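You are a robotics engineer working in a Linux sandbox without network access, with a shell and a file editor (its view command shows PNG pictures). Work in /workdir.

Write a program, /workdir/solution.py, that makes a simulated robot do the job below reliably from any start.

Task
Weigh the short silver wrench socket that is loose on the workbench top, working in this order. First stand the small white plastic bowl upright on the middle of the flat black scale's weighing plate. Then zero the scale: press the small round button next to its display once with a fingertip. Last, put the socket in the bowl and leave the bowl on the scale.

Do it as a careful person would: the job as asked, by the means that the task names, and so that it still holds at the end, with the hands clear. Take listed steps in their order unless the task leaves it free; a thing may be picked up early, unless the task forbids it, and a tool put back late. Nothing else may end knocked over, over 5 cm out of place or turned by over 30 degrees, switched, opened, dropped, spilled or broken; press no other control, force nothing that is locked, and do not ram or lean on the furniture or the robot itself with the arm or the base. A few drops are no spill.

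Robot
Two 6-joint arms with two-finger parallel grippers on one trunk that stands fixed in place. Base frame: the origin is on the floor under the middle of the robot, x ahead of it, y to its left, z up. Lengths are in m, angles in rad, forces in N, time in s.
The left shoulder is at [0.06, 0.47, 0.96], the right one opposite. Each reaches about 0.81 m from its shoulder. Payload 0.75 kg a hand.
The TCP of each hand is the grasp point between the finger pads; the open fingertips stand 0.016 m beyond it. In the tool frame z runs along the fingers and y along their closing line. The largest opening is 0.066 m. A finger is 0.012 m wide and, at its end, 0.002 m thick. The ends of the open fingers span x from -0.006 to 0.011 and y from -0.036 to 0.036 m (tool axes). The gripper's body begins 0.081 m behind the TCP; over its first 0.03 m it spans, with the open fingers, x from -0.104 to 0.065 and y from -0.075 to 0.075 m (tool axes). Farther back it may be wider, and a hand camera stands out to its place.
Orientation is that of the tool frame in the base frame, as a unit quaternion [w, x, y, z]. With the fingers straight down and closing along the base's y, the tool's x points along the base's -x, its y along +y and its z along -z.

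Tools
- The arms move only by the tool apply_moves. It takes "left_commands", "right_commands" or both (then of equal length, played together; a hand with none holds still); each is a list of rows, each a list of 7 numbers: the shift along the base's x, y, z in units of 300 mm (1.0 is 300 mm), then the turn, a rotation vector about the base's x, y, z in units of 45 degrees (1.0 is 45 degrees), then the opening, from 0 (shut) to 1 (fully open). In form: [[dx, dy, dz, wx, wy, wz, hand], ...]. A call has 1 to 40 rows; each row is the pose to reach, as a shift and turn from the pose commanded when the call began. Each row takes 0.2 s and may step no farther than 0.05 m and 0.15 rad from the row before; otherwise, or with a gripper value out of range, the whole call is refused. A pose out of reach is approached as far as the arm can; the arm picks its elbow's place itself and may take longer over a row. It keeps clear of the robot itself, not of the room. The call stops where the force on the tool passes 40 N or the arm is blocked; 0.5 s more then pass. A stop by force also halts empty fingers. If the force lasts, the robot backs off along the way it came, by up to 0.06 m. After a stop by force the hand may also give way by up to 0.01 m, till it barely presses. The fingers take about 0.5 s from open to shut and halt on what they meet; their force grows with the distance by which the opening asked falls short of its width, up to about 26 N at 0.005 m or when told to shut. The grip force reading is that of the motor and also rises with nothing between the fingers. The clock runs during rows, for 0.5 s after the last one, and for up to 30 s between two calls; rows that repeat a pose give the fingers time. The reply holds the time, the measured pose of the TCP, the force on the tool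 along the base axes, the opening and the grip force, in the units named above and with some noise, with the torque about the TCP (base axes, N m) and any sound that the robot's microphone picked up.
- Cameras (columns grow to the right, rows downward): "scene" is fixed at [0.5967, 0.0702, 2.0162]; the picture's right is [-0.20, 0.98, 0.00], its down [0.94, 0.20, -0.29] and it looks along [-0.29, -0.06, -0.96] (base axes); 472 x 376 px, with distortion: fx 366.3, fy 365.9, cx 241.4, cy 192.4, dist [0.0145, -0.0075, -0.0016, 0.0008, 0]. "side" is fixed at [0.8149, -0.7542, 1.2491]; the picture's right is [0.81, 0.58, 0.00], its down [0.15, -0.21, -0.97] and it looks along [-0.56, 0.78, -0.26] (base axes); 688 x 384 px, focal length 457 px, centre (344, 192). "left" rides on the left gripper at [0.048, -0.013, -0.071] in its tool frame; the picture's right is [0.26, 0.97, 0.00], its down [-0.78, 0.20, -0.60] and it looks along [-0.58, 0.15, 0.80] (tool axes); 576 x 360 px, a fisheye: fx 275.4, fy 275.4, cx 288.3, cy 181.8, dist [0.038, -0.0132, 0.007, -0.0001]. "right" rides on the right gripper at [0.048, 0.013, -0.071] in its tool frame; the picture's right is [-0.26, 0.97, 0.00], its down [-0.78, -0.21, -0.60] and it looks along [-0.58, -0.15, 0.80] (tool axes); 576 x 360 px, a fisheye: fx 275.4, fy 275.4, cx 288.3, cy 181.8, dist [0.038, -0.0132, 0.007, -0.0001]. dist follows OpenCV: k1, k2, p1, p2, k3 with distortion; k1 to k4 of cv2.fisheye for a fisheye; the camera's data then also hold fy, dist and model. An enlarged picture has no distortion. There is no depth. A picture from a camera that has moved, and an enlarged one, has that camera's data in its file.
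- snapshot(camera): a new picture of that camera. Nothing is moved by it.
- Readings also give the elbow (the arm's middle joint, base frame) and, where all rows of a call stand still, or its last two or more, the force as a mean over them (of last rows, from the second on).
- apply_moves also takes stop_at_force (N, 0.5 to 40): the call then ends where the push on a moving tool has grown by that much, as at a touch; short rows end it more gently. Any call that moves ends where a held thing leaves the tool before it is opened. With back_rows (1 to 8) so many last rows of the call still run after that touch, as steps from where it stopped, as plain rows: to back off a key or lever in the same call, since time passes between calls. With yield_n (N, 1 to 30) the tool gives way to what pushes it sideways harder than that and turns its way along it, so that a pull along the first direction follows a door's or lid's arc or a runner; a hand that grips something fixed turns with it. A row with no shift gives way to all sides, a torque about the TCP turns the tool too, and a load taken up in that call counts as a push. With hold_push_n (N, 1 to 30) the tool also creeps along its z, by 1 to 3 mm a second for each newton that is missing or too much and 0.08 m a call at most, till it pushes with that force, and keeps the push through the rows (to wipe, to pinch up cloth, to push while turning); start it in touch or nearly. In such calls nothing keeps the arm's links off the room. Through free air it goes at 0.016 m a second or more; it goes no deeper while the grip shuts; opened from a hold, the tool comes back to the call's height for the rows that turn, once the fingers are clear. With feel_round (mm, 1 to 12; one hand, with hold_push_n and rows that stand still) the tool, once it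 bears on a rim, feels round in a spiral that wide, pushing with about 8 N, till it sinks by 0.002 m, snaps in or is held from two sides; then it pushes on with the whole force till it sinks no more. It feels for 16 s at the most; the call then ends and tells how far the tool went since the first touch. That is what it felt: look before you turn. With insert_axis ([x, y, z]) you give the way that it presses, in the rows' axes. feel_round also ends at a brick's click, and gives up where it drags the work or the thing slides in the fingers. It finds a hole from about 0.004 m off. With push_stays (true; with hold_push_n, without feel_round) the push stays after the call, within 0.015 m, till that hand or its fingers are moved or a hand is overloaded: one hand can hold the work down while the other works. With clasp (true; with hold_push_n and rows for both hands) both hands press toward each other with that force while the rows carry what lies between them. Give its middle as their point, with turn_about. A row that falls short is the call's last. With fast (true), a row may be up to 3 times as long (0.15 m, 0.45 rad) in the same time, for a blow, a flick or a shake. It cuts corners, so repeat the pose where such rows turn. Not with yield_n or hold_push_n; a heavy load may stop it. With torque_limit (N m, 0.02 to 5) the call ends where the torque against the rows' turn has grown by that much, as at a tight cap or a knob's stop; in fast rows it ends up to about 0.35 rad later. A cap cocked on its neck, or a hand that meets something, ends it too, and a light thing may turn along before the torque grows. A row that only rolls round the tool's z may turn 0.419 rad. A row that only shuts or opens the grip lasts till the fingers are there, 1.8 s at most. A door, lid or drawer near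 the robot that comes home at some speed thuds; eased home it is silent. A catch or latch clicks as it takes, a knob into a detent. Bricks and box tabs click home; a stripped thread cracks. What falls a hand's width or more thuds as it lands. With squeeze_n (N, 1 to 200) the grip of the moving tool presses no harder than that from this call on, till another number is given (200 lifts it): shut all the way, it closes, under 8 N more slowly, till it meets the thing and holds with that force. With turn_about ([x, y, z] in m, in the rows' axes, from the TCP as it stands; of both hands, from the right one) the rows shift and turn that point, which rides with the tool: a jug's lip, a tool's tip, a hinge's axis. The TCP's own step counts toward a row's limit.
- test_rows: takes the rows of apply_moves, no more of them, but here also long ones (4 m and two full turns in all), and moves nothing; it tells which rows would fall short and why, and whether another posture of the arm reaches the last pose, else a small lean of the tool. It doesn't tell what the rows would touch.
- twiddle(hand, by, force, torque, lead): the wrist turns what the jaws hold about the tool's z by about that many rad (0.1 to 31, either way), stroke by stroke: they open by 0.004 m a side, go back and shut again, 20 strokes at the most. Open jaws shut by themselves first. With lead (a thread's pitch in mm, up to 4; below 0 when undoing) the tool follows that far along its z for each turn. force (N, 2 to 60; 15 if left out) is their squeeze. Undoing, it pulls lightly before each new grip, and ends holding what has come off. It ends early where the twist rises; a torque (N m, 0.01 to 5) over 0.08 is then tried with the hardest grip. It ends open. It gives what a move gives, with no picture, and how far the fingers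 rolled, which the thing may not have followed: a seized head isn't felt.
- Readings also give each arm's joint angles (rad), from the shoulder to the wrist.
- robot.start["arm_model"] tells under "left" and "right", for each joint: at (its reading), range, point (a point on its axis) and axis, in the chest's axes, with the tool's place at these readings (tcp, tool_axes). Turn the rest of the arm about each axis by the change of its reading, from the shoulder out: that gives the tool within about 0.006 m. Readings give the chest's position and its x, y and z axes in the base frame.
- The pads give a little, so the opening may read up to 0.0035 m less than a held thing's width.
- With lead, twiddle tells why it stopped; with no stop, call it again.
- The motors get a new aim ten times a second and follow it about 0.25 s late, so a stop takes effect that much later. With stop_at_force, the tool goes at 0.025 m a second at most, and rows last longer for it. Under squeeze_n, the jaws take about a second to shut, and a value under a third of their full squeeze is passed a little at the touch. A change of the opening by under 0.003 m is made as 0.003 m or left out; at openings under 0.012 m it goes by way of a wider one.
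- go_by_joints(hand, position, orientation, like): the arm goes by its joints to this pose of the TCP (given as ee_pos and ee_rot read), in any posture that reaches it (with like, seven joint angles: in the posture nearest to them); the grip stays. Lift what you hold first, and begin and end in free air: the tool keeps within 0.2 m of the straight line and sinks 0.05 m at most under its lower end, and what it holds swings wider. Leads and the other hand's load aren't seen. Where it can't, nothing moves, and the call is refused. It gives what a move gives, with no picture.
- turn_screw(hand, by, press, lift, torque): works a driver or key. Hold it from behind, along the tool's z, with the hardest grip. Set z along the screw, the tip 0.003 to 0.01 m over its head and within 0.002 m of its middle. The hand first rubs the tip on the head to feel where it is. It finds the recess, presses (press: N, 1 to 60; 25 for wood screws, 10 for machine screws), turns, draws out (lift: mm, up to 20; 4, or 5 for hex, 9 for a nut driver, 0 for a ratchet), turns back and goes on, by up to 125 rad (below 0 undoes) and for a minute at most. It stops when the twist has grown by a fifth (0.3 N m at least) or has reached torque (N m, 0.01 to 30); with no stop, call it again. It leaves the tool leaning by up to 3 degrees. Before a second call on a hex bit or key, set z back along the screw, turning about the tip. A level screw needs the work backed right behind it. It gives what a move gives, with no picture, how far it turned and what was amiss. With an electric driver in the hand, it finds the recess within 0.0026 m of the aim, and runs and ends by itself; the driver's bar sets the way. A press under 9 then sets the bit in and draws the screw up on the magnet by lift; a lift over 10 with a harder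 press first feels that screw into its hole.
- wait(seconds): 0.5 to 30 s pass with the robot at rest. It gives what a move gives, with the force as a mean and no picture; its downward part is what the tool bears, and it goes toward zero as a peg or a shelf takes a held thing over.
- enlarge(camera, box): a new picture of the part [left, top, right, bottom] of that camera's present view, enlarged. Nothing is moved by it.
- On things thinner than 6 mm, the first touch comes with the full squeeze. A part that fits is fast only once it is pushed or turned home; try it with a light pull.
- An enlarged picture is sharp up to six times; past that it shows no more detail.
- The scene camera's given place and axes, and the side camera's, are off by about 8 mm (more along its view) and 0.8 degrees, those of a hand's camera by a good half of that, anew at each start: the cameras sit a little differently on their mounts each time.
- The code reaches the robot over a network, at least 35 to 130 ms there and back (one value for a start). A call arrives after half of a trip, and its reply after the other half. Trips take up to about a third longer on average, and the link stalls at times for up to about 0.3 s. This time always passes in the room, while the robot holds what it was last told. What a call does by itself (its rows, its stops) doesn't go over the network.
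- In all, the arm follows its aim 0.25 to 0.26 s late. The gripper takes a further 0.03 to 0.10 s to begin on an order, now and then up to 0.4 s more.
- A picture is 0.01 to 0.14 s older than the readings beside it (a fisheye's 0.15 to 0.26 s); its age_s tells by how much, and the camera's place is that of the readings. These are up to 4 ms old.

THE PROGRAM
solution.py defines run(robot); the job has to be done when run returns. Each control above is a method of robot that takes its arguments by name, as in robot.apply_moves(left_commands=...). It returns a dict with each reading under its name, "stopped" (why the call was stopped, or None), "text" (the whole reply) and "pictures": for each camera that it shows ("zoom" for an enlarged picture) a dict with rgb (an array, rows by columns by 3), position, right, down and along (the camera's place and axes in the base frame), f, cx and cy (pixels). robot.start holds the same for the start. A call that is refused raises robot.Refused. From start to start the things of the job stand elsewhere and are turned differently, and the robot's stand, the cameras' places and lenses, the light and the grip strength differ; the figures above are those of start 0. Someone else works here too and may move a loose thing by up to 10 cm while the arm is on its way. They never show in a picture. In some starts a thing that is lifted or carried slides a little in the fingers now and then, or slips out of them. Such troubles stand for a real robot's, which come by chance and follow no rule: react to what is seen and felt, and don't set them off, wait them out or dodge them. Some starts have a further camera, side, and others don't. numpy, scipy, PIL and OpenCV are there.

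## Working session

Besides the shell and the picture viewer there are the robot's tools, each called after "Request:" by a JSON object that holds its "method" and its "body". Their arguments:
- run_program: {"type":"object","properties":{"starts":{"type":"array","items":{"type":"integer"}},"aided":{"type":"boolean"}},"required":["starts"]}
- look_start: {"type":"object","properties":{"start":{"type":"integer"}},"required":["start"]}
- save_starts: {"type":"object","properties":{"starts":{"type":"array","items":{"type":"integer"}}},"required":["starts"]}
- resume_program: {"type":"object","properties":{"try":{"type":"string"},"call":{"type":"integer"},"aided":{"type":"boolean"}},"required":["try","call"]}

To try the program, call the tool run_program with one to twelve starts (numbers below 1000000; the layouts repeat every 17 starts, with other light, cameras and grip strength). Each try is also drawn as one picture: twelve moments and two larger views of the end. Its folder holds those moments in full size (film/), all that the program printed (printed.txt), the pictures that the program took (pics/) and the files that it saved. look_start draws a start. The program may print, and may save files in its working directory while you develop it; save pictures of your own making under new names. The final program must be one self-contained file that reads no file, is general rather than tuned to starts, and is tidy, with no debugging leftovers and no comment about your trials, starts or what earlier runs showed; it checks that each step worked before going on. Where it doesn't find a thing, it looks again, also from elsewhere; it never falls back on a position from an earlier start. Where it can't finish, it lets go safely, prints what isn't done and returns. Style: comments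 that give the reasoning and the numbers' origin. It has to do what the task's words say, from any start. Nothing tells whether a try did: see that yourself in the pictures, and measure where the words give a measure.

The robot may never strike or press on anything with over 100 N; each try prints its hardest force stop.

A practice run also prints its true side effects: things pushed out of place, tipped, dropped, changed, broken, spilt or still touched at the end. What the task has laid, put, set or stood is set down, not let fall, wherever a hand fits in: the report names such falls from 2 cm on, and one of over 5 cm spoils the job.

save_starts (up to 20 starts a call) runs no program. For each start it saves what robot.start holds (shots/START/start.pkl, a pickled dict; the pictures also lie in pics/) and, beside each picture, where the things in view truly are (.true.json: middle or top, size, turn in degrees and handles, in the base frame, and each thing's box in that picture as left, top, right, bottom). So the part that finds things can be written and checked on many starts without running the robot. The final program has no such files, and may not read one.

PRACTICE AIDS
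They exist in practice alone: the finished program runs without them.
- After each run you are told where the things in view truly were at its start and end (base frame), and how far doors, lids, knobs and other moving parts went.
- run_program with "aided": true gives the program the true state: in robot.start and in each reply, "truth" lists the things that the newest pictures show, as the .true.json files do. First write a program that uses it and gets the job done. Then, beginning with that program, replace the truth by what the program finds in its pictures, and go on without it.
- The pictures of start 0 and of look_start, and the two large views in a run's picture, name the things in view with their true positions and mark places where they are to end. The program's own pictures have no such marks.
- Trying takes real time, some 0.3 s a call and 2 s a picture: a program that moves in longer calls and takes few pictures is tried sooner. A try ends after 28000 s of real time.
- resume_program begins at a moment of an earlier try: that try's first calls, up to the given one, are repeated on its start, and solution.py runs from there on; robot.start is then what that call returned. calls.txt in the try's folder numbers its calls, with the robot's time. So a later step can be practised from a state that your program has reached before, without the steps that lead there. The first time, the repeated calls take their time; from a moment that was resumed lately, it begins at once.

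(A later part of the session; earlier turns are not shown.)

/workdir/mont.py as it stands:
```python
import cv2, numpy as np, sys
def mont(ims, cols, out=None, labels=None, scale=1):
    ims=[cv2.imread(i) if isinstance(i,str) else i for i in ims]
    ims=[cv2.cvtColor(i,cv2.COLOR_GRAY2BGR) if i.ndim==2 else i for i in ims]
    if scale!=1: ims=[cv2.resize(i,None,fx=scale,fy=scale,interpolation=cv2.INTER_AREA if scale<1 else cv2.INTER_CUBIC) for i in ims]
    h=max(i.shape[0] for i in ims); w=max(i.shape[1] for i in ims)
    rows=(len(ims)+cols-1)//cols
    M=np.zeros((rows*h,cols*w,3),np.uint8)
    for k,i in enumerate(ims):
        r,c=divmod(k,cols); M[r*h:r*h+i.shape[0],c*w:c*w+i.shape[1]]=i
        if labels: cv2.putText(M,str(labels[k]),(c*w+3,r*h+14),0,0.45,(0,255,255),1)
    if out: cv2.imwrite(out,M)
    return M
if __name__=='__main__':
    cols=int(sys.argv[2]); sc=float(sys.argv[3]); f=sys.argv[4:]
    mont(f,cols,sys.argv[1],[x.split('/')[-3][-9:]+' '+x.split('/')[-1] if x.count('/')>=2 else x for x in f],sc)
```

```bash
cd /workdir/dev; ls -la; cat p1_geom.py p2_arm.py
```

```text
total 100
drwxr-xr-x 2 agent agent  4096 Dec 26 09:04 .
drwxr-xr-x 7 agent agent  4096 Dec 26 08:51 ..
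-rw-r--r-- 1 agent agent   541 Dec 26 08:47 an2.py
-rw-r--r-- 1 agent agent   875 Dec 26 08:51 an3.py
-rw-r--r-- 1 agent agent  2517 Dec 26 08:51 an4.py
-rw-r--r-- 1 agent agent   479 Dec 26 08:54 an5.py
-rw-r--r-- 1 agent agent  2769 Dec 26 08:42 base0.py
-rw-r--r-- 1 agent agent  1067 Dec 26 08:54 cam0.py
-rw-r--r-- 1 agent agent  1277 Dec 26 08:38 e1.py
-rw-r--r-- 1 agent agent  1028 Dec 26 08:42 e2.py
-rw-r--r-- 1 agent agent  1063 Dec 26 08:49 e3.py
-rw-r--r-- 1 agent agent   940 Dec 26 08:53 e4.py
-rw-r--r-- 1 agent agent  5280 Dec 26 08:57 e5.py
-rw-r--r-- 1 agent agent  1021 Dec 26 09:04 lib.py
-rw-r--r-- 1 agent agent  2398 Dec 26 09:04 p1_geom.py
-rw-r--r-- 1 agent agent  7425 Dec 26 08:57 p2_arm.py
-rw-r--r-- 1 agent agent 12046 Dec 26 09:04 p3_vision.py
-rw-r--r-- 1 agent agent  4169 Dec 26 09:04 p4_things.py
-rw-r--r-- 1 agent agent   940 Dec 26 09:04 t_fing.py
-rw-r--r-- 1 agent agent   362 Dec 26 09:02 view.py
import itertools

import cv2
import numpy as np
from scipy import ndimage
from scipy.spatial import ConvexHull
from scipy.spatial.transform import Rotation

# ----------------------------------------------------------------------------- geometry

UP = np.array([0.0, 0.0, 1.0])
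DOWN = np.diag([-1.0, 1.0, -1.0])   # fingers straight down, closing along the base's y


def unit(v):
    v = np.asarray(v, float)
    return v / np.maximum(np.linalg.norm(v, axis=-1, keepdims=True), 1e-12)


def rot(vector):
    return Rotation.from_rotvec(vector).as_matrix()


def rot_vector(matrix):
    return Rotation.from_matrix(matrix).as_rotvec()


def rot_x(a):
    c, s = np.cos(a), np.sin(a)
    return np.array([[1, 0, 0], [0, c, -s], [0, s, c]])


def rot_y(a):
    c, s = np.cos(a), np.sin(a)
    return np.array([[c, 0, s], [0, 1, 0], [-s, 0, c]])


def rot_z(a):
    c, s = np.cos(a), np.sin(a)
    return np.array([[c, -s, 0], [s, c, 0], [0, 0, 1]])


def align(a, b):
    """The shortest turn that takes direction a to direction b."""
    axis = np.cross(unit(a), unit(b))
    return rot(unit(axis) * np.arctan2(np.linalg.norm(axis), unit(a) @ unit(b)))


def angle(a, b):
    return float(np.arccos(np.clip(unit(a) @ unit(b), -1, 1)))


def bearing(v):
    return float(np.arctan2(v[1], v[0]))


def flat(v):
    return float(np.hypot(v[0], v[1]))


def leaning(heading, lean, roll=0.0):
    """Fingers pointing down and, by `lean`, toward `heading`; then rolled about themselves."""
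    return rot_z(heading) @ rot_y(-lean) @ DOWN @ rot_z(roll)


class Pose:
    """A place p and axes R (columns)."""

    def __init__(self, p, R=None):
        self.p = np.array(p, float)
        self.R = np.eye(3) if R is None else np.array(R, float)

    def __matmul__(self, other):
        return Pose(self.at(other.p), self.R @ other.R)

    def at(self, points):
        return np.asarray(points, float) @ self.R.T + self.p

    def local(self, points):
        return (np.asarray(points, float) - self.p) @ self.R

    def inverse(self):
        return Pose(-self.p @ self.R, self.R.T)

    def shifted(self, by):
        return Pose(self.p + by, self.R)

    def toward(self, other, share):
        turn = rot(share * rot_vector(other.R @ self.R.T))
        return Pose(self.p + share * (other.p - self.p), turn @ self.R)


class Trouble(Exception):
    """A step that cannot be done or did not work."""


# ----------------------------------------------------------------------------- the arms

FULL_OPENING = 0.066
ALONG_FOREARM = np.array([[0.0, 0, 1], [0, 1, 0], [-1, 0, 0]])  # tool axes with a straight wrist
# Half of each joint's dead band (rad; waist, shoulder, elbow, forearm, wrist pitch, wrist roll):
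# friction holds a joint until its command is this far ahead. The shoulder's is worth over a
# centimetre at the tool, so every row is sent ahead by this much in the way the joint is to turn.
DEAD_BAND = np.array([0.002, 0.018, 0.009, 0.003, 0.005, 0.003])
SAG = np.array([0.0, -0.009, 0.008, 0.0, 0.0, 0.0])   # the bands' middles, under gravity


class Arm:
    """One arm. All poses given to it or taken from it are in the frame of the survey;
    `slip` and `skew` hold how the hand truly lies against what its motors read."""

    def __init__(self, robot, side):
        self.robot, self.side = robot, side
        model = robot.start["arm_model"][side]
        joints = np.array(model["point"])
        self.shoulder = joints[1] + robot.start["chest position"]
        self.upper = np.linalg.norm(joints[3] - joints[1])
        self.fore = np.linalg.norm(joints[5] - joints[3])
        self.reach = np.linalg.norm(np.array(model["tcp"]) - joints[5])
        self.shift, self.skew = np.zeros(3), np.eye(3)
        self.sag, self.band = SAG.copy(), DEAD_BAND.copy()
        self.way = np.zeros(6)
        self.take(robot.start)
        self.command = self.read
        self.opening = self.width

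    def take(self, reply):
        w, x, y, z = reply[self.side + "_ee_rot"]
        self.read = Pose(reply[self.side + "_ee_pos"], Rotation.from_quat([x, y, z, w]).as_matrix())
        self.width = reply[self.side + "_width"]
        self.force = np.array(reply[self.side + "_contact_force"])

    @property
    def pose(self):
        return self.to_true(self.read)

    def to_true(self, read):
        return Pose(read.p + self.shift, self.skew @ read.R)

    def to_read(self, pose):
        return Pose(pose.p - self.shift, self.skew.T @ pose.R)

    def inverse(self, read):
        """Waist, upper arm's elevation, elbow's bend and the three wrist angles (elbow up)."""
        wrist = read.p - self.reach * read.R[:, 2] - self.shoulder
        span = np.linalg.norm(wrist)
        waist = bearing(wrist)
        at_shoulder, at_wrist = (
            np.arccos(np.clip((a * a + span * span - b * b) / (2 * a * span), -1, 1))
            for a, b in ((self.upper, self.fore), (self.fore, self.upper)))
        rise, bend = np.arctan2(wrist[2], flat(wrist)) + at_shoulder, at_shoulder + at_wrist
        m = (rot_z(waist) @ rot_y(bend - rise)).T @ read.R @ ALONG_FOREARM.T
        return np.array([waist, rise, bend, np.arctan2(m[1, 0], -m[2, 0]),
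                         np.arccos(np.clip(m[0, 0], -1, 1)), np.arctan2(m[0, 1], m[0, 2])])

    def forward(self, q):
        upper, fore = rot_z(q[0]) @ rot_y(-q[1]), rot_z(q[0]) @ rot_y(q[2] - q[1])
        R = fore @ rot_x(q[3]) @ rot_y(q[4]) @ rot_x(q[5]) @ ALONG_FOREARM
        return Pose(self.shoulder + self.upper * upper[:, 0] + self.fore * fore[:, 0]
                    + self.reach * R[:, 2], R)

    def joints(self, pose):
        return self.inverse(self.to_read(pose))

    def reaches(self, pose, bend=0.3):
        """Within the joints' ranges with some room, and the elbow bent by `bend` at least."""
        q = self.joints(pose)
        return bool(bend <= q[2] < 2.3 and abs(q[3]) < 1.6 and 0.25 < q[4] < 2.1
                    and abs(q[5]) < 2.85)

    def follow(self, path, opening=None, hold=0, learn=True, **options):
        """Runs through joint values, a row each. Returns why it was stopped, or None."""
        if opening is not None:
            self.opening = opening
        first = turned = self.inverse(self.read)
        goals = []
        for q in path:
            moves = np.abs(q - turned) > 0.002
            self.way = np.where(moves, np.sign(q - turned), self.way)
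            turned = np.where(moves, q, turned)
            sent = q - self.sag + self.way * self.band
            sent[2] = max(sent[2], 0.08)
            goals.append(self.forward(sent))
        stopped = self.send(goals + goals[-1:] * hold, **options)
        if learn and not stopped:
            now = self.inverse(self.read)
            lag = now - self.inverse(self.command)
            surprise = np.where((now - first) * self.way > 0.003,
                                lag - (self.sag - self.way * self.band), 0.0)
            self.sag = np.clip(self.sag + surprise, -0.05, 0.05)
        return stopped

    def send(self, goals, **options):
        """Sends commanded poses as rows, in as many rows and calls as the limits need."""
        poses, last = [], self.command
        for goal in goals:
            parts = int(max(np.linalg.norm(goal.p - last.p) / 0.048,
                            np.linalg.norm(rot_vector(goal.R @ last.R.T)) / 0.14)) + 1
            poses += [last.toward(goal, (k + 1) / parts) for k in range(parts)]
            last = goal
        grip = float(np.clip(self.opening / FULL_OPENING, 0, 1))
        while poses:
            rows = []
            while poses and len(rows) < 40:
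                turn = rot_vector(poses[0].R @ self.command.R.T)
                if np.linalg.norm(turn) > 2.4:
                    break
                last = poses.pop(0)
                rows.append([*((last.p - self.command.p) / 0.3).tolist(),
                             *(turn / (np.pi / 4)).tolist(), grip])
            reply = self.robot.apply_moves(**{self.side + "_commands": rows}, **options)
            self.take(reply)
            if reply["stopped"]:
                self.command, self.way = self.read, np.zeros(6)
                return reply["stopped"]
            self.command = last
        return None

    def line(self, goal, step=0.015, **options):
        """Straight to a pose, by `step` metres a row."""
        start = self.pose
        rows = int(max(np.linalg.norm(goal.p - start.p) / step,
                       np.linalg.norm(rot_vector(goal.R @ start.R.T)) / (5 * step))) + 1
        return self.follow([self.joints(start.toward(goal, (k + 1) / rows)) for k in range(rows)],
                           **options)

    def settle(self, goal, within=0.0015, tries=2, **options):
        """Takes out what the friction has left of the way to a pose."""
        for _ in range(tries):
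            if np.linalg.norm(goal.p - self.pose.p) < within:
                break
            stopped = self.follow([self.joints(goal)], hold=1, **options)
            if stopped:
                return stopped
        return None

    def swing(self, q_goal, step=0.035, **options):
        """To joint values, all joints together, starting and ending gently."""
        q = self.inverse(self.read)
        poses = [self.forward(q + s * (q_goal - q)) for s in np.linspace(0, 1, 7)]
        rows = sum(max(np.linalg.norm(a.p - b.p) / step,
                       np.linalg.norm(rot_vector(a.R @ b.R.T)) / (3.2 * step))
                   for a, b in zip(poses, poses[1:]))
        t = np.linspace(0, 1, int(1.2 * rows) + 3)[1:]
        shares = t - 0.4 * np.sin(2 * np.pi * t) / (2 * np.pi)
        return self.follow([q + s * (q_goal - q) for s in shares], **options)

    def grip(self, opening, rows=1, **options):
        self.opening = opening
        return self.send([self.command] * rows, **options)
```

```bash
cd /workdir/dev; cat p3_vision.py p4_things.py lib.py t_fing.py
```

```text
# ----------------------------------------------------------------------------- seeing


class View:
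    """A picture with its camera, and the parts of it that something is known to hide."""

    def __init__(self, picture, camera=None):
        self.rgb = picture["rgb"].astype(np.float32)
        self.camera = camera or self.given(picture)
        self.focal = np.array([picture["f"], picture.get("fy", picture["f"])], float)
        self.middle = np.array([picture["cx"], picture["cy"]], float) - PIXEL_ORIGIN
        self.model, self.dist = picture.get("model"), picture.get("dist")
        self.covers = []

    @staticmethod
    def given(picture):
        u, _, vt = np.linalg.svd(np.column_stack([picture[k] for k in ("right", "down", "along")]))
        return Pose(picture["position"], u @ vt)

    def project(self, points):
        v = self.camera.local(points)
        k = self.dist
        if self.model == "fisheye":
            r = np.hypot(v[..., 0], v[..., 1]) + 1e-12
            t = np.minimum(np.arctan2(r, v[..., 2]), 1.5)
            t2 = t * t
            xy = v[..., :2] * (t * (1 + t2 * (k[0] + t2 * (k[1] + t2 * (k[2] + t2 * k[3])))) / r)[..., None]
        else:
            xy = v[..., :2] / np.maximum(v[..., 2:], 1e-4)
            if k is not None:
                x, y = np.clip(xy[..., 0], -1.3, 1.3), np.clip(xy[..., 1], -1.3, 1.3)
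                r2 = x * x + y * y
                g = 1 + r2 * (k[0] + r2 * (k[1] + r2 * k[4]))
                xy = np.stack([x * g + 2 * k[2] * x * y + k[3] * (r2 + 2 * x * x),
                               y * g + k[2] * (r2 + 2 * y * y) + 2 * k[3] * x * y], -1)
        return xy * self.focal + self.middle

    def pixels_per_metre(self, point):
        return self.focal[0] / np.linalg.norm(point - self.camera.p)

    def directions(self, points):
        """Stereographic, so that a finger right beside the lens has a finite outline."""
        v = unit(self.camera.local(points))
        return 2 * v[..., :2] / np.maximum(1 + v[..., 2:], 0.3)

    def cover(self, points, margin=0.01):
        """Marks the outline of these points, and `margin` rad round it, as hidden."""
        sides = ConvexHull(self.directions(points)).equations
        self.covers.append(sides - [0, 0, margin])

    def sees(self, points):
        uv = self.project(points)
        height, width = self.rgb.shape[:2]
        seen = np.all((uv > 2) & (uv < [width - 3, height - 3]), axis=-1)
        if self.model == "fisheye":   # its corners are black
            seen &= np.linalg.norm(uv - self.middle, axis=-1) < 0.53 * width
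        if self.covers:
            s = self.directions(points)
            for sides in self.covers:
                near = seen.copy()
                for side in sides:
                    near &= s @ side[:2] + side[2] < 0
                seen &= ~near
        return seen

    def sample(self, uv, blur=0.0):
        rgb = cv2.GaussianBlur(self.rgb, (0, 0), blur) if blur > 0.4 else self.rgb
        uv = uv.astype(np.float32)
        return cv2.remap(rgb, uv[..., 0], uv[..., 1], cv2.INTER_LINEAR,
                         borderMode=cv2.BORDER_REPLICATE)

    def plane(self, frame, half, cell):
        """The picture laid on the xy plane of a frame (rows along x): colours, seen, points."""
        a, b = (cell * np.arange(-round(h / cell), round(h / cell) + 1) for h in half)
        points = frame.at(np.stack(np.broadcast_arrays(a[:, None], b[None, :], 0.0), -1))
        blur = 0.45 * cell * self.pixels_per_metre(frame.p)
        return self.sample(self.project(points), blur), self.sees(points), points


PIXEL_ORIGIN = 0.5


class Edges:
    """Points of a thing's outlines in its own frame. The tangents run anticlockwise as seen;
    `colour` weighs the change of red, green and blue going outward (all zero: any change)."""

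    def __init__(self, *parts):
        self.points = np.vstack([p[0] for p in parts])
        self.tangents = unit(np.vstack([p[1] for p in parts]))
        self.colour = np.vstack([np.broadcast_to(p[2], p[0].shape) for p in parts]).astype(float)
        self.part = np.concatenate([np.full(len(p[0]), k) for k, p in enumerate(parts)])
        self.any = ~self.colour.any(axis=1)


def circle(radius, z, count):
    a = 2 * np.pi * (np.arange(count) + 0.5) / count
    c, s = np.cos(a), np.sin(a)
    return np.column_stack([radius * c, radius * s, z + 0 * a]), np.column_stack([-s, c, 0 * a])


def strokes(corners, spacing, closed=True):
    """Points along straight sides, keeping off the corners."""
    corners = np.asarray(corners, float)
    points, tangents = [], []
    for a, b in list(zip(corners, np.roll(corners, -1, axis=0)))[:None if closed else -1]:
        count = max(1, round(np.linalg.norm(b - a) / spacing))
        points.append(a + np.outer((np.arange(count) + 1) / (count + 1), b - a))
        tangents.append(np.tile(b - a, (count, 1)))
    return np.vstack(points), np.vstack(tangents)


def search(view, model, pose, half, cell, normal=None, turns=(0.0,), sizes=(1.0,), count=3):
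    """Slides a model's outlines over a plane through `pose` and returns the best poses.
    The plane faces the camera unless `normal` is given; `sizes` try other distances."""
    eye = view.camera.p
    frame = Pose(pose.p, align(UP, eye - pose.p if normal is None else normal))

    def on_plane(points):
        p, e = frame.local(points), frame.local(eye)
        return (e + (p - e) * (e[2] / (e[2] - p[:, 2]))[:, None])[:, :2]

    tries = []
    for turn in turns:
        turned = Pose(pose.p, pose.R @ rot_z(turn))
        edges = model(turned.local(eye))
        at = on_plane(turned.at(edges.points))
        along = unit(on_plane(turned.at(edges.points + 1e-4 * edges.tangents)) - at)
        tries += [(turned, size, edges, np.rint(at * size / cell).astype(int),
                   along[:, ::-1] * [1, -1]) for size in sizes]
    pad = max(np.abs(t[3]).max() for t in tries) + 1
    rgb, seen, points = view.plane(frame, [h + pad * cell for h in half], cell)
    log = cv2.GaussianBlur(np.log(rgb + 15), (0, 0), 0.8)
    slope = np.stack(np.gradient(log, axis=(0, 1)), 2)
    rows, columns = seen.shape[0] - 2 * pad, seen.shape[1] - 2 * pad
    maps = {}

    def agreement(colour, sector):
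        """How well each cell looks like such an edge; hidden cells count as undecided."""
        key = (tuple(colour), sector)
        if key not in maps:
            n = np.array([np.cos(sector * np.pi / 12), np.sin(sector * np.pi / 12)], np.float32)
            if colour.any():
                g = slope @ colour.astype(np.float32)
                across, size = np.maximum(g @ n, 0), np.linalg.norm(g, axis=2)
            else:
                across = np.linalg.norm(np.einsum("ijkc,k->ijc", slope, n), axis=2) / 1.5
                size = np.linalg.norm(slope, axis=(2, 3)) / 1.5
            maps[key] = np.where(seen, (across / (size + 1e-6)) ** 4 * size / (size + 0.04), 0.25)
        return maps[key]

    found = []
    for turned, size, edges, at, outward in tries:
        score = np.zeros((rows, columns), np.float32)
        sectors = np.rint(np.arctan2(outward[:, 1], outward[:, 0]) * 12 / np.pi).astype(int) % 24
        for (i, j), colour, sector in zip(at + pad, edges.colour, sectors):
            score += agreement(colour, sector)[i:i + rows, j:j + columns]
        peaks = np.argwhere(score == ndimage.maximum_filter(score, 5))
        for i, j in peaks[np.argsort(-score[tuple(peaks.T)])[:count]]:
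            p = points[i + pad, j + pad]
            found.append((score[i, j] / len(at), p, Pose(eye + (p - eye) / size, turned.R)))
    best = []
    for score, p, candidate in sorted(found, key=lambda f: -f[0]):
        if all(np.linalg.norm(p - other) > 2.5 * cell for other, _ in best):
            best.append((p, candidate))
    return [candidate for _, candidate in best[:count]]


class Fit:
    """A model's pose drawn onto the edges of a picture.
    seen: the share of its outlines in view; match: the share of those that lie on an edge."""

    def __init__(self, view, model, pose, reach, tolerance, spread=(0.02, 0.05), expected=None):
        """reach, tolerance: how far off an edge may be at first and at last (m).
        spread: how far place and axes are thought to lie from `expected` (m, rad)."""
        self.pose, self.seen, self.match = pose, 0.0, 0.0
        expected = expected or pose
        prior = 1 / np.concatenate([np.broadcast_to(s, 3) for s in spread])
        for span in np.r_[np.geomspace(reach, 2.5 * tolerance, 5), 2.5 * tolerance]:
            edges = model(self.pose.local(view.camera.p))
            density = view.pixels_per_metre(self.pose.p)
            found = self.measure(view, edges, max(span * density, 2.5))
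            if found is None:
                return
            keep, target, outward, strength = found
            points = edges.points[keep]
            slack = max(span / 2.5 * density, 0.8)
            for _ in range(3):
                world = self.pose.at(points)
                uv = view.project(world)
                miss = np.sum((target - uv) * outward, axis=1)
                by_place = np.column_stack([np.sum((view.project(world + 1e-5 * e) - uv) * outward, 1)
                                            for e in np.eye(3)]) / 1e-5
                jacobian = np.hstack([by_place, np.cross(world - self.pose.p, by_place)])
                weight = np.sqrt(strength) / (1 + (miss / slack) ** 2) / slack
                off = np.r_[expected.p - self.pose.p, rot_vector(expected.R @ self.pose.R.T)]
                system = np.vstack([jacobian * weight[:, None], np.diag(prior)])
                step = np.linalg.lstsq(system, np.r_[miss * weight, off * prior], rcond=None)[0]
                self.pose = Pose(self.pose.p + step[:3], rot(step[3:]) @ self.pose.R)
        miss = np.sum((target - view.project(self.pose.at(points))) * outward, axis=1)
        hits = (np.abs(miss) < slack) & (strength > 0.35)
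        self.seen, self.match = float(keep.mean()), float(hits.mean())
        self.hits = np.bincount(edges.part[keep], hits, edges.part.max() + 1) / np.maximum(
            np.bincount(edges.part, minlength=edges.part.max() + 1), 1)
        self.error = np.sqrt(np.diag(np.linalg.inv(system.T @ system)))
        self.marks = (target, hits, miss, points, edges.part[keep])

    def measure(self, view, edges, span):
        """For each point in view, the likeliest edge within `span` pixels across the outline."""
        world = self.pose.at(edges.points)
        keep = view.sees(world)
        if keep.sum() < 10:
            return None
        uv = view.project(world[keep])
        along = unit(view.project(self.pose.at(edges.points + 1e-4 * edges.tangents)[keep]) - uv)
        outward = along[:, ::-1] * [-1, 1]
        steps = np.arange(-np.ceil(span) - 3, np.ceil(span) + 3.1, 0.5)
        lines = uv[:, None] + steps[None, :, None] * outward[:, None]
        profile = sum(view.sample(lines + k * along[:, None]) for k in (-1.2, 0, 1.2)) / 3
        slope = 2 * ndimage.gaussian_filter1d(profile, 1.6, axis=1, order=1)
        slope /= profile.mean(axis=1, keepdims=True) + 15
        answer = np.where(edges.any[keep, None], np.linalg.norm(slope, axis=2) / 1.5,
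                          np.einsum("nsc,nc->ns", slope, edges.colour[keep]))
        inner = answer[:, 1:-1]
        peaks = (inner >= answer[:, :-2]) & (inner > answer[:, 2:]) & (np.abs(steps[1:-1]) <= span)
        liking = np.sqrt(np.maximum(inner, 0)) * np.exp(-0.5 * (steps[1:-1] / span) ** 2) * peaks
        k, n = liking.argmax(axis=1) + 1, np.arange(len(uv))
        before, at, after = answer[n, k - 1], answer[n, k], answer[n, k + 1]
        between = np.clip(0.5 * (after - before) / np.maximum(2 * at - before - after, 1e-9), -1, 1)
        at = np.where(liking.max(axis=1) > 0, at, 0)
        return (keep, uv + (steps[k] + 0.5 * between)[:, None] * outward, outward,
                at ** 2 / (at ** 2 + 0.03 ** 2))

    @property
    def score(self):
        return self.match * np.sqrt(self.seen)


# ----------------------------------------------------------------------------- the things
# Sizes in metres, measured in enlarged pictures.

# The scale's frame: middle of its top, x from the display toward the weighing plate.
SCALE_HALF, SCALE_CORNER, SCALE_HEIGHT = np.array([0.11, 0.085]), 0.016, 0.018
DISPLAY, DISPLAY_HALF = np.array([-0.086, 0.0, 0.0005]), np.array([0.012, 0.030])
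BUTTON = np.array([-0.086, -0.0545, 0.003])
PLATE = np.array([0.018, 0.0, 0.0])     # the middle of what the display's strip leaves free
# The bowl's and the socket's frames: middle of the top, z up.
RIM, FOOT, BOWL_HEIGHT, BOWL_FLOOR = 0.0645, 0.043, 0.076, 0.004
WALL_LEAN = np.arctan2(RIM - FOOT, BOWL_HEIGHT)
SOCKET_RADIUS, SOCKET_HEIGHT, HEXAGON = 0.013, 0.028, 0.0099

ANY = (0, 0, 0)
DARKER = (-0.33, -0.34, -0.33)
LESS_BLUE = (0, 0, -1)      # wood, the red caddy and the black plate all have little blue
MORE_RED = (1, 0, 0)


def scale_outline():
    x, y = SCALE_HALF
    c, d = SCALE_CORNER, 0.293 * SCALE_CORNER
    sides = [strokes([a, b], 0.011, closed=False) for a, b in (
        ([x, c - y, 0], [x, y - c, 0]), ([x - c, y, 0], [c - x, y, 0]),
        ([-x, y - c, 0], [-x, c - y, 0]), ([c - x, -y, 0], [x - c, -y, 0]))]
    signs = np.array([[1, 1, 0], [-1, 1, 0], [-1, -1, 0], [1, -1, 0]])
    sides.append((signs * [x - d, y - d, 0], np.cross(UP, signs)))
    outline = np.vstack([s[0] for s in sides]), np.vstack([s[1] for s in sides])
    display = strokes(DISPLAY + signs * [*DISPLAY_HALF, 0], 0.005)
    return Edges((*outline, MORE_RED), (*display, DARKER))


SCALE_EDGES = scale_outline()


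def scale_model(eye):
    return SCALE_EDGES


def bowl_model(eye):
    """The rim and, where the camera sees the wall from outside, the wall's outline."""
    rim, along = circle(RIM, 0, 72)
    limit = (RIM + eye[2] * np.tan(WALL_LEAN)) / max(flat(eye), 1e-6)
    outside = unit(rim) @ unit([eye[0], eye[1], 0]) > limit
    parts = [(rim[~outside], along[~outside], LESS_BLUE)]
    if outside.sum() > 3:
        parts.append((rim[outside], along[outside], ANY))
        for sign in (-1, 1):
            side = rot_z(bearing(eye) + sign * np.arccos(np.clip(limit, -1, 1)))[:, 0]
            ends = [RIM * side, FOOT * side - BOWL_HEIGHT * UP]
            parts.append((*strokes(ends[::-sign], 0.009, closed=False), LESS_BLUE))
    return Edges(*parts)


def round_socket_model(eye):
    """The top face as two circles, for as long as its turn is not known."""
    return Edges((*circle(0.977 * SOCKET_RADIUS, 0, 24), DARKER),
                 (*circle(0.91 * HEXAGON, 0, 18), np.negative(DARKER)))


def socket_model(eye):
    """The top face: twelve sides outside, a hexagon inside."""
    outer = [SOCKET_RADIUS * rot_z(k * np.pi / 6)[:, 0] for k in range(12)]
    inner = [HEXAGON * rot_z(k * np.pi / 3)[:, 0] for k in range(6)]
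    return Edges((*strokes(outer, 0.0022), DARKER), (*strokes(inner, 0.0025), np.negative(DARKER)))


# The hand in its tool frame. A finger's sections from its end back: z, least and most x,
# and how far its inner and outer face stand out from the opening.
FINGER = np.array([[0.016, -0.002, 0.0075, 0.0, 0.001], [0.0, -0.009, 0.012, 0.0015, 0.009],
                   [-0.02, -0.017, 0.017, 0.0035, 0.019], [-0.033, -0.023, 0.021, 0.005, 0.025],
                   [-0.043, -0.027, 0.030, 0.006, 0.028], [-0.052, -0.029, 0.030, 0.007, 0.030],
                   [-0.058, -0.021, 0.021, 0.007, 0.030], [-0.074, -0.021, 0.021, 0.007, 0.030]])
TIP = np.array([0.0027, 0.0, 0.016])    # the middle of the shut fingers' end


def finger_corners(sections, width, sign):
    return np.array([[[x, sign * (width / 2 + y), z] for x in (least, most) for y in (inner, outer)]
                     for z, least, most, inner, outer in sections])


def finger_model(width):
    """The ends of the open fingers as the hand's camera sees them."""
    parts = []
    for sign in (-1, 1):
        corners = finger_corners(FINGER[:3], width, sign)
        for line in (corners[:, 3], corners[:, 0], corners[0, [0, 2]]):
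            parts.append((*strokes(line, 0.002, closed=False), ANY))
    edges = Edges(*parts)
    return lambda eye: edges

import pickle,sys,json,glob
sys.path.insert(0,'/workdir')
from mont import mont
for f in ('p1_geom','p2_arm','p3_vision','p4_things'): exec(open(f'/workdir/dev/{f}.py').read())
np.set_printoptions(linewidth=200,suppress=True,precision=1)
def start(s): return pickle.load(open(f'/workdir/shots/{s}/start.pkl','rb'))
def truth(s):
    T={}
    for f in glob.glob(f'/workdir/shots/{s}/pics/*.true.json'):
        for t in json.load(open(f))['things']: T[t['name']]=t
    return T
def readpose(d,side):
    w,x,y,z=d[side+'_ee_rot']; return Pose(d[side+'_ee_pos'],Rotation.from_quat([x,y,z,w]).as_matrix())
def draw(view,fits,k=1,crop=None):
    im=cv2.resize(view.rgb[:,:,::-1].astype(np.uint8),None,fx=k,fy=k,interpolation=cv2.INTER_CUBIC)
    for f in fits:
        if not hasattr(f,'marks'): continue
        uv=view.project(f.pose.at(f.marks[3]))
        for p,h in zip(uv,f.marks[1]): cv2.circle(im,tuple(np.rint(((p+0.5)*k-0.5)*8).astype(int).tolist()),10,(0,255,0) if h else (0,0,255),-1,cv2.LINE_AA,3)
    return im
from lib import *
res=[];M={}
for side in ('left','right'):
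  for s in range(20):
    d=start(s); tool=readpose(d,side); P=d['pictures'][side]
    v=View(P,tool.inverse()@View.given(P)); m=finger_model(d[side+'_width'])
    c=search(v,m,Pose([0,0,0]),(0.012,0.012),0.0007,sizes=(0.92,0.96,1,1.04,1.08))
    f=max((Fit(v,m,p,0.002,0.0004,(0.005,0.008),Pose([0,0,0])) for p in c),key=lambda f:f.score)
    res.append(np.r_[f.pose.at(TIP)-TIP,rot_vector(f.pose.R),f.match])
    if f.match>0.6:
      for p,mi,pa in zip(f.marks[3],f.marks[2],f.marks[4]): M.setdefault((side,pa,round(p[2]*1e3),round(p[0]*1e3)),[]).append(mi)
res=np.array(res); print((res*[1e3,1e3,1e3,57,57,57,100]).round(1)[::2]); 
for r in (res[:20],res[20:]): print(r.mean(0)*[1e3,1e3,1e3,57,57,57,100], r.std(0)*[1e3,1e3,1e3,57,57,57,100])
for side in ('left','right'):
  for pa in range(6): print(side,pa,np.array([np.median(v) for k,v in M.items() if k[:2]==(side,pa)]))
```

```bash
cd /workdir/dev; cat e5.py; cat an4.py; cat ../shots/0/pics/000_scene.true.json | head -c 5000; ls ../shots/0/pics ../runs
```

```text
import pickle
LOG=[]; OUT=open('log.txt','w')
def say(*a): OUT.write(' '.join(str(x) for x in a)+'\n'); OUT.flush()
def pinch(bowl,phi,alpha,sgn,beta=np.radians(20),depth=0.018):
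    n=np.array([np.cos(phi),np.sin(phi),0]); t=np.cross(UP,n)
    w=n*np.sin(beta)+UP*np.cos(beta); m=n*np.cos(beta)-UP*np.sin(beta)
    z=-w*np.cos(alpha)+t*np.sin(alpha); y=sgn*m; R=np.column_stack([np.cross(y,z),y,z])
    tip=bowl+n*(0.063-depth*0.28)+UP*(0.076-depth*0.96)
    return Pose(tip-R@[0.0025,0,0.016],R)
def run(robot):
    T={t['name']:t for t in robot.start['truth']}
    L,R=Arm(robot,'left'),Arm(robot,'right')
    def shot(tag,a,cams=('scene',),box=[108,0,468,360]):
        r=robot.wait(seconds=0.5); a.take(r); d={'tag':tag,'side':a.side,'read':(a.read.p,a.read.R),'width':a.width,'q':a.inverse(a.read),'force':a.force}
        r=robot.snapshot(camera=a.side); d['raw']=r['pictures'][a.side]; d['truth']=r.get('truth')
        if box: d['zoom']=robot.enlarge(camera=a.side,box=box)['pictures']['zoom']
        for c in cams:
            P=robot.start['pictures'][c]; v=a.pose.p-P['position']; z=v@P['along']; u=P['cx']+P['f']*(v@P['right'])/z; vv=P['cy']+P['f']*(v@P['down'])/z; h=0.15*P['f']/z
            H,W=P['rgb'].shape[:2]
            r=robot.enlarge(camera=c,box=[int(max(0,u-h*W/H)),int(max(0,vv-h)),int(min(W,u+h*W/H)),int(min(H,vv+h))]); d[c]=r['pictures']['zoom']; d['truth']=r.get('truth')+d['truth']
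        for t in d['truth']: T[t['name']]=t
        LOG.append(d); pickle.dump(LOG,open('log.pkl','wb'))
        say(tag,'w',a.width,'F',a.force,[(n,T[n]['centre'],T[n]['tilt']) for n in ('plastic bowl','socket')])
    def line(a,g,**k):
        s=a.line(g,**k); say('  line',s,((a.pose.p-g.p)*1e3).round(1),np.degrees(rot_vector(a.pose.R@g.R.T)).round(1),(a.sag*1e3).round())
    def swing(a,g,**k):
        s=a.swing(a.joints(g),**k); say('  swing',s,((a.pose.p-g.p)*1e3).round(1),np.degrees(rot_vector(a.pose.R@g.R.T)).round(1),(a.sag*1e3).round())
    def high(a,g):
        q=a.joints(g); q[1]+=0.2; q[4]+=0.2; a.swing(q)
    rest={a.side:Pose(a.shoulder+[0.2,0,0.2],DOWN) for a in (L,R)}
    for a in (L,R): swing(a,rest[a.side])
    bowl=np.array(T['plastic bowl']['centre'])-[0,0,0.038]; pan=np.array(T['parts scale pan']['top'])
    best=None
    for al in np.radians([0,10,-10,20,-20,30,-30,40,-40]):
      for sg in (1,-1):
        for ph in np.radians(np.arange(0,360,10)):
            g=pinch(bowl,ph,al,sg); h=pinch(pan+[0,0,0.02],ph,al,sg)
            if L.reaches(g.shifted([0,0,0.04])) and L.reaches(h,0.25):
                c=abs(al)*3+0.1*abs(L.joints(h)[5])+0.3*abs(L.joints(h)[3])-1.0*g.R[2,0]
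                if best is None or c<best[0]: best=(c,ph,al,sg)
    say(best); _,ph,al,sg=best
    g=pinch(bowl,ph,al,sg); hov=g.shifted(-0.07*g.R[:,2]); high(L,hov); swing(L,hov); shot('bowl70',L)
    bowl=np.array(T['plastic bowl']['centre'])-[0,0,0.038]; g=pinch(bowl,ph,al,sg)
    line(L,g.shifted(-0.04*g.R[:,2]),opening=0.05); shot('bowl40',L)
    line(L,g,step=0.01); shot('bowl0',L,()); L.grip(0,3); shot('bowlgrip',L,('side',))
    line(L,g.shifted([0,0,0.04]),step=0.01); shot('lifted',L,('scene','side'))
    line(L,pinch(pan+[0,0,0.02],ph,al,sg)); shot('over',L,('scene','side'))
    h=pinch(pan-[0,0,0.003],ph,al,sg); line(L,h,step=0.005); shot('down',L,('side',)); L.grip(0.03,2)
    line(L,h.shifted(-0.06*h.R[:,2])); shot('left',L); high(L,L.pose); swing(L,rest['left'])
    b=np.array(T['parts scale tare button']['handles'][0]); az=bearing(b-R.shoulder)
    Rb=leaning(az,np.radians(15),az); g=Pose(b-Rb@[0.0025,0,0.016],Rb)
    high(R,g.shifted([0,0,0.06])); swing(R,g.shifted([0,0,0.06])); shot('btn60open',R,()); R.grip(0); shot('btn60',R,())
    line(R,g.shifted([0,0,0.02]),step=0.01); shot('btn20',R,('side',))
    for dz in (0.004,0,-0.004,-0.008):
        line(R,g.shifted([0,0,dz]),step=0.004,learn=dz>0); r=robot.snapshot(camera='right'); say(dz,R.force,[t['now'] for t in r['truth'] if 'tare' in t['name']])
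    shot('pressed',R,('side',)); line(R,g.shifted([0,0,0.05])); shot('after',R)
    s=np.array(T['socket']['centre']); az=bearing(s-R.shoulder); D=flat(pan-R.shoulder); th=np.radians(np.interp(D,[0.56,0.6,0.63,0.668,0.705],[15,15,22,34,40]))
    Rs=leaning(az,th); g=Pose(s+[0,0,0.003]-Rs@[0.0025,0,0.011],Rs)
    high(R,R.pose); high(R,g); swing(R,g.shifted([0,0,0.07]-0.02*Rs[:,2]),opening=0.066); shot('sock90',R,box=[188,30,388,230])
    s=np.array(T['socket']['centre']); g=Pose(s+[0,0,0.003]-Rs@[0.0025,0,0.011],Rs)
    line(R,g.shifted(-0.04*Rs[:,2])); shot('sock40',R,(),box=[188,30,388,230]); line(R,g,step=0.01); shot('sock0',R,('side',),box=[188,30,388,230]); R.grip(0,3)
    line(R,g.shifted([0,0,0.05]-0.03*Rs[:,2])); shot('socklift',R,(),box=[188,30,388,230]); high(R,R.pose)
    bowl=np.array(T['plastic bowl']['centre'])-[0,0,0.038]; az=bearing(bowl-R.shoulder); Rs=leaning(az,th)
    fall=np.interp(D,[0.6,0.63,0.668,0.705],[0.002,0.006,0.026,0.04])
    g=Pose(bowl+[0.015*np.cos(az),0.015*np.sin(az),0.004+0.017+fall]-Rs@[0.0025,0,0.011],Rs)
    hov=g.shifted(-(0.085-fall)/np.cos(th)*Rs[:,2]+[0,0,0.005]); high(R,hov); swing(R,hov); shot('hover',R)
    line(R,g,step=0.008); shot('inside',R,('scene','side')); R.grip(0.034,2); line(R,hov); shot('out',R); high(R,R.pose); swing(R,rest['right'])
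from base0 import *
def seg(a,b,n=None):
    a,b=np.array(a,float),np.array(b,float); n=int(np.linalg.norm(a-b)/0.004)+2
    return np.linspace(a,b,n)
def hand_points(width,side):
    P=[]
    prof=[(-0.016,-0.002,0.0075,0.001),(0,-0.009,0.012,0.010),(0.02,-0.017,0.017,0.020),(0.033,-0.023,0.021,0.026),(0.043,-0.027,0.030,0.029),(0.052,-0.029,0.030,0.030),(0.058,-0.021,0.021,0.030),(0.074,-0.021,0.021,0.030)]
    for s in (-1,1):
        for (b0,m0,p0,t0),(b1,m1,p1,t1) in zip(prof,prof[1:]):
            for f in (0.3,1):
                P.append(seg([m0,s*(width/2+f*t0),-b0],[m1,s*(width/2+f*t1),-b1])); P.append(seg([p0,s*(width/2+f*t0),-b0],[p1,s*(width/2+f*t1),-b1]))
    for x in (-0.019,0,0.019):
        for b in (0.074,0.102): P.append(seg([x,-0.078,-b],[x,0.078,-b]))
    for x in (-0.036,0.036): P.append(seg([x,-0.03,-0.098],[x,0.03,-0.098]))
    cy=0.013 if side=='right' else -0.013
    for d in (-0.008,0.008):
        y=cy*1.15+d
        for a,b in (((0.02,0.084),(0.046,0.081)),((0.046,0.081),(0.057,0.071)),((0.057,0.071),(0.068,0.083))): P.append(seg([a[0],y,-a[1]],[b[0],y,-b[1]]))
    for y in (-0.028,0,0.028):
        for a,b in (((-0.022,0.088),(-0.037,0.088)),((-0.037,0.118),(-0.06,0.12)),((-0.06,0.12),(-0.105,0.099)),((-0.105,0.099),(-0.115,0.122))): P.append(seg([a[0],y if a[1]>0.09 else y*0.45,-a[1]],[b[0],y if a[1]>0.09 else y*0.45,-b[1]]))
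    return np.vstack(P)
def bowl_gap(P):
    r=np.hypot(P[...,0],P[...,1]); z=P[...,2]
    a=np.array([0.042,0.0]); d=np.array([0.022,0.076]); t=np.clip(((r-a[0])*d[0]+z*d[1])/(d@d),0,1)
    return np.minimum(np.hypot(r-a[0]-t*d[0],z-t*d[1])-0.0015,z)
if __name__=='__main__':
  H=hand_points(0.033,'right'); print(len(H))
  for D in (0.56,0.6,0.63,0.65,0.668,0.685,0.705,0.72):
    res={}
    for roll in (0,30,60,90,120,150,180):
      best=None
      for tilt in range(0,62,2):
        R=lean(0,np.radians(tilt),np.radians(roll)); Q=(H-[0.0025,0,0.011])@R.T
        for s in np.arange(-0.024,0.0241,0.004):
          for fall in np.arange(0,0.05,0.002):
            if best and fall>best[0]: break
            G=np.array([s,0,0.004+0.019+fall])
            w=G+[D,0,0.918-0.96]-R@[0.0025,0,0.011+LT]
            if np.linalg.norm(w)>0.603: break
            g=bowl_gap(Q+G).min()
            if g>0.005:
                if best is None or (fall,-g)<(best[0],-best[3]): best=(round(fall,3),tilt,round(s,3),round(g,4))
                break
      res[roll]=best
    print(D,{k:tuple(map(float,v)) if v else None for k,v in res.items()})
{"time_s": 0.0, "things": [{"name": "plastic bowl", "centre": [0.417, 0.069, 0.938], "size": [0.132, 0.126, 0.076], "yaw": -72.0, "tilt": 0, "foot_top_z": [0.9, 0.976], "box": [231, 218, 277, 264]}, {"name": "parts scale pan", "top": [0.488, -0.11, 0.918], "size": [0.146, 0.14], "yaw": -90.0}, {"name": "parts scale tare button", "centre": [0.384, -0.165, 0.919], "handles": [[0.384, -0.165, 0.921]], "moves": "slides", "axis": [0.0, 0.0, -1.0], "now": -0.0, "shut_open": [0.0, 0.002], "box": [178, 216, 184, 222]}, {"name": "socket", "centre": [0.533, -0.36, 0.92], "size": [0.026, 0.026, 0.028], "yaw": 90.0, "tilt": 0, "foot_top_z": [0.906, 0.934], "box": [100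, 249, 111, 259]}, {"name": "parts scale", "centre": [0.47, -0.11, 0.909], "size": [0.17, 0.22, 0.018], "yaw": -90.0, "tilt": 0, "foot_top_z": [0.9, 0.918], "box": [157, 211, 226, 292]}, {"name": "woodworking vise jaw", "centre": [0.275, -0.37, 0.835], "moves": "slides", "axis": [1.0, 0.0, 0.0], "now": 0.0, "shut_open": [-0.12, 0.044], "box": [99, 162, 166, 193]}, {"name": "green mat", "centre": [0.515, -0.41, 0.904], "size": [0.3, 0.2, 0.003], "yaw": -90.0, "tilt": 0, "foot_top_z": [0.903, 0.906], "box": [35, 206, 149, 289]}, {"name": "ball-peen hammer", "centre": [0.568, 0.425, 0.913], "size": [0.314, 0.106, 0.027], "yaw": -6.0, "tilt": 1, "foot_top_z": [0.898, 0.927], "box": [336, 265, 382, 382]}]}../runs:
002_start0
003_start0
004_start0
004_start2
005_start0
006_start1
006_start6
007_start0
007_start5

../shots/0/pics:
000_left.json
000_left.png
000_left.true.json
000_right.json
000_right.png
000_right.true.json
000_scene.json
000_scene.png
000_scene.true.json
000_side.json
000_side.png
000_side.true.json
```

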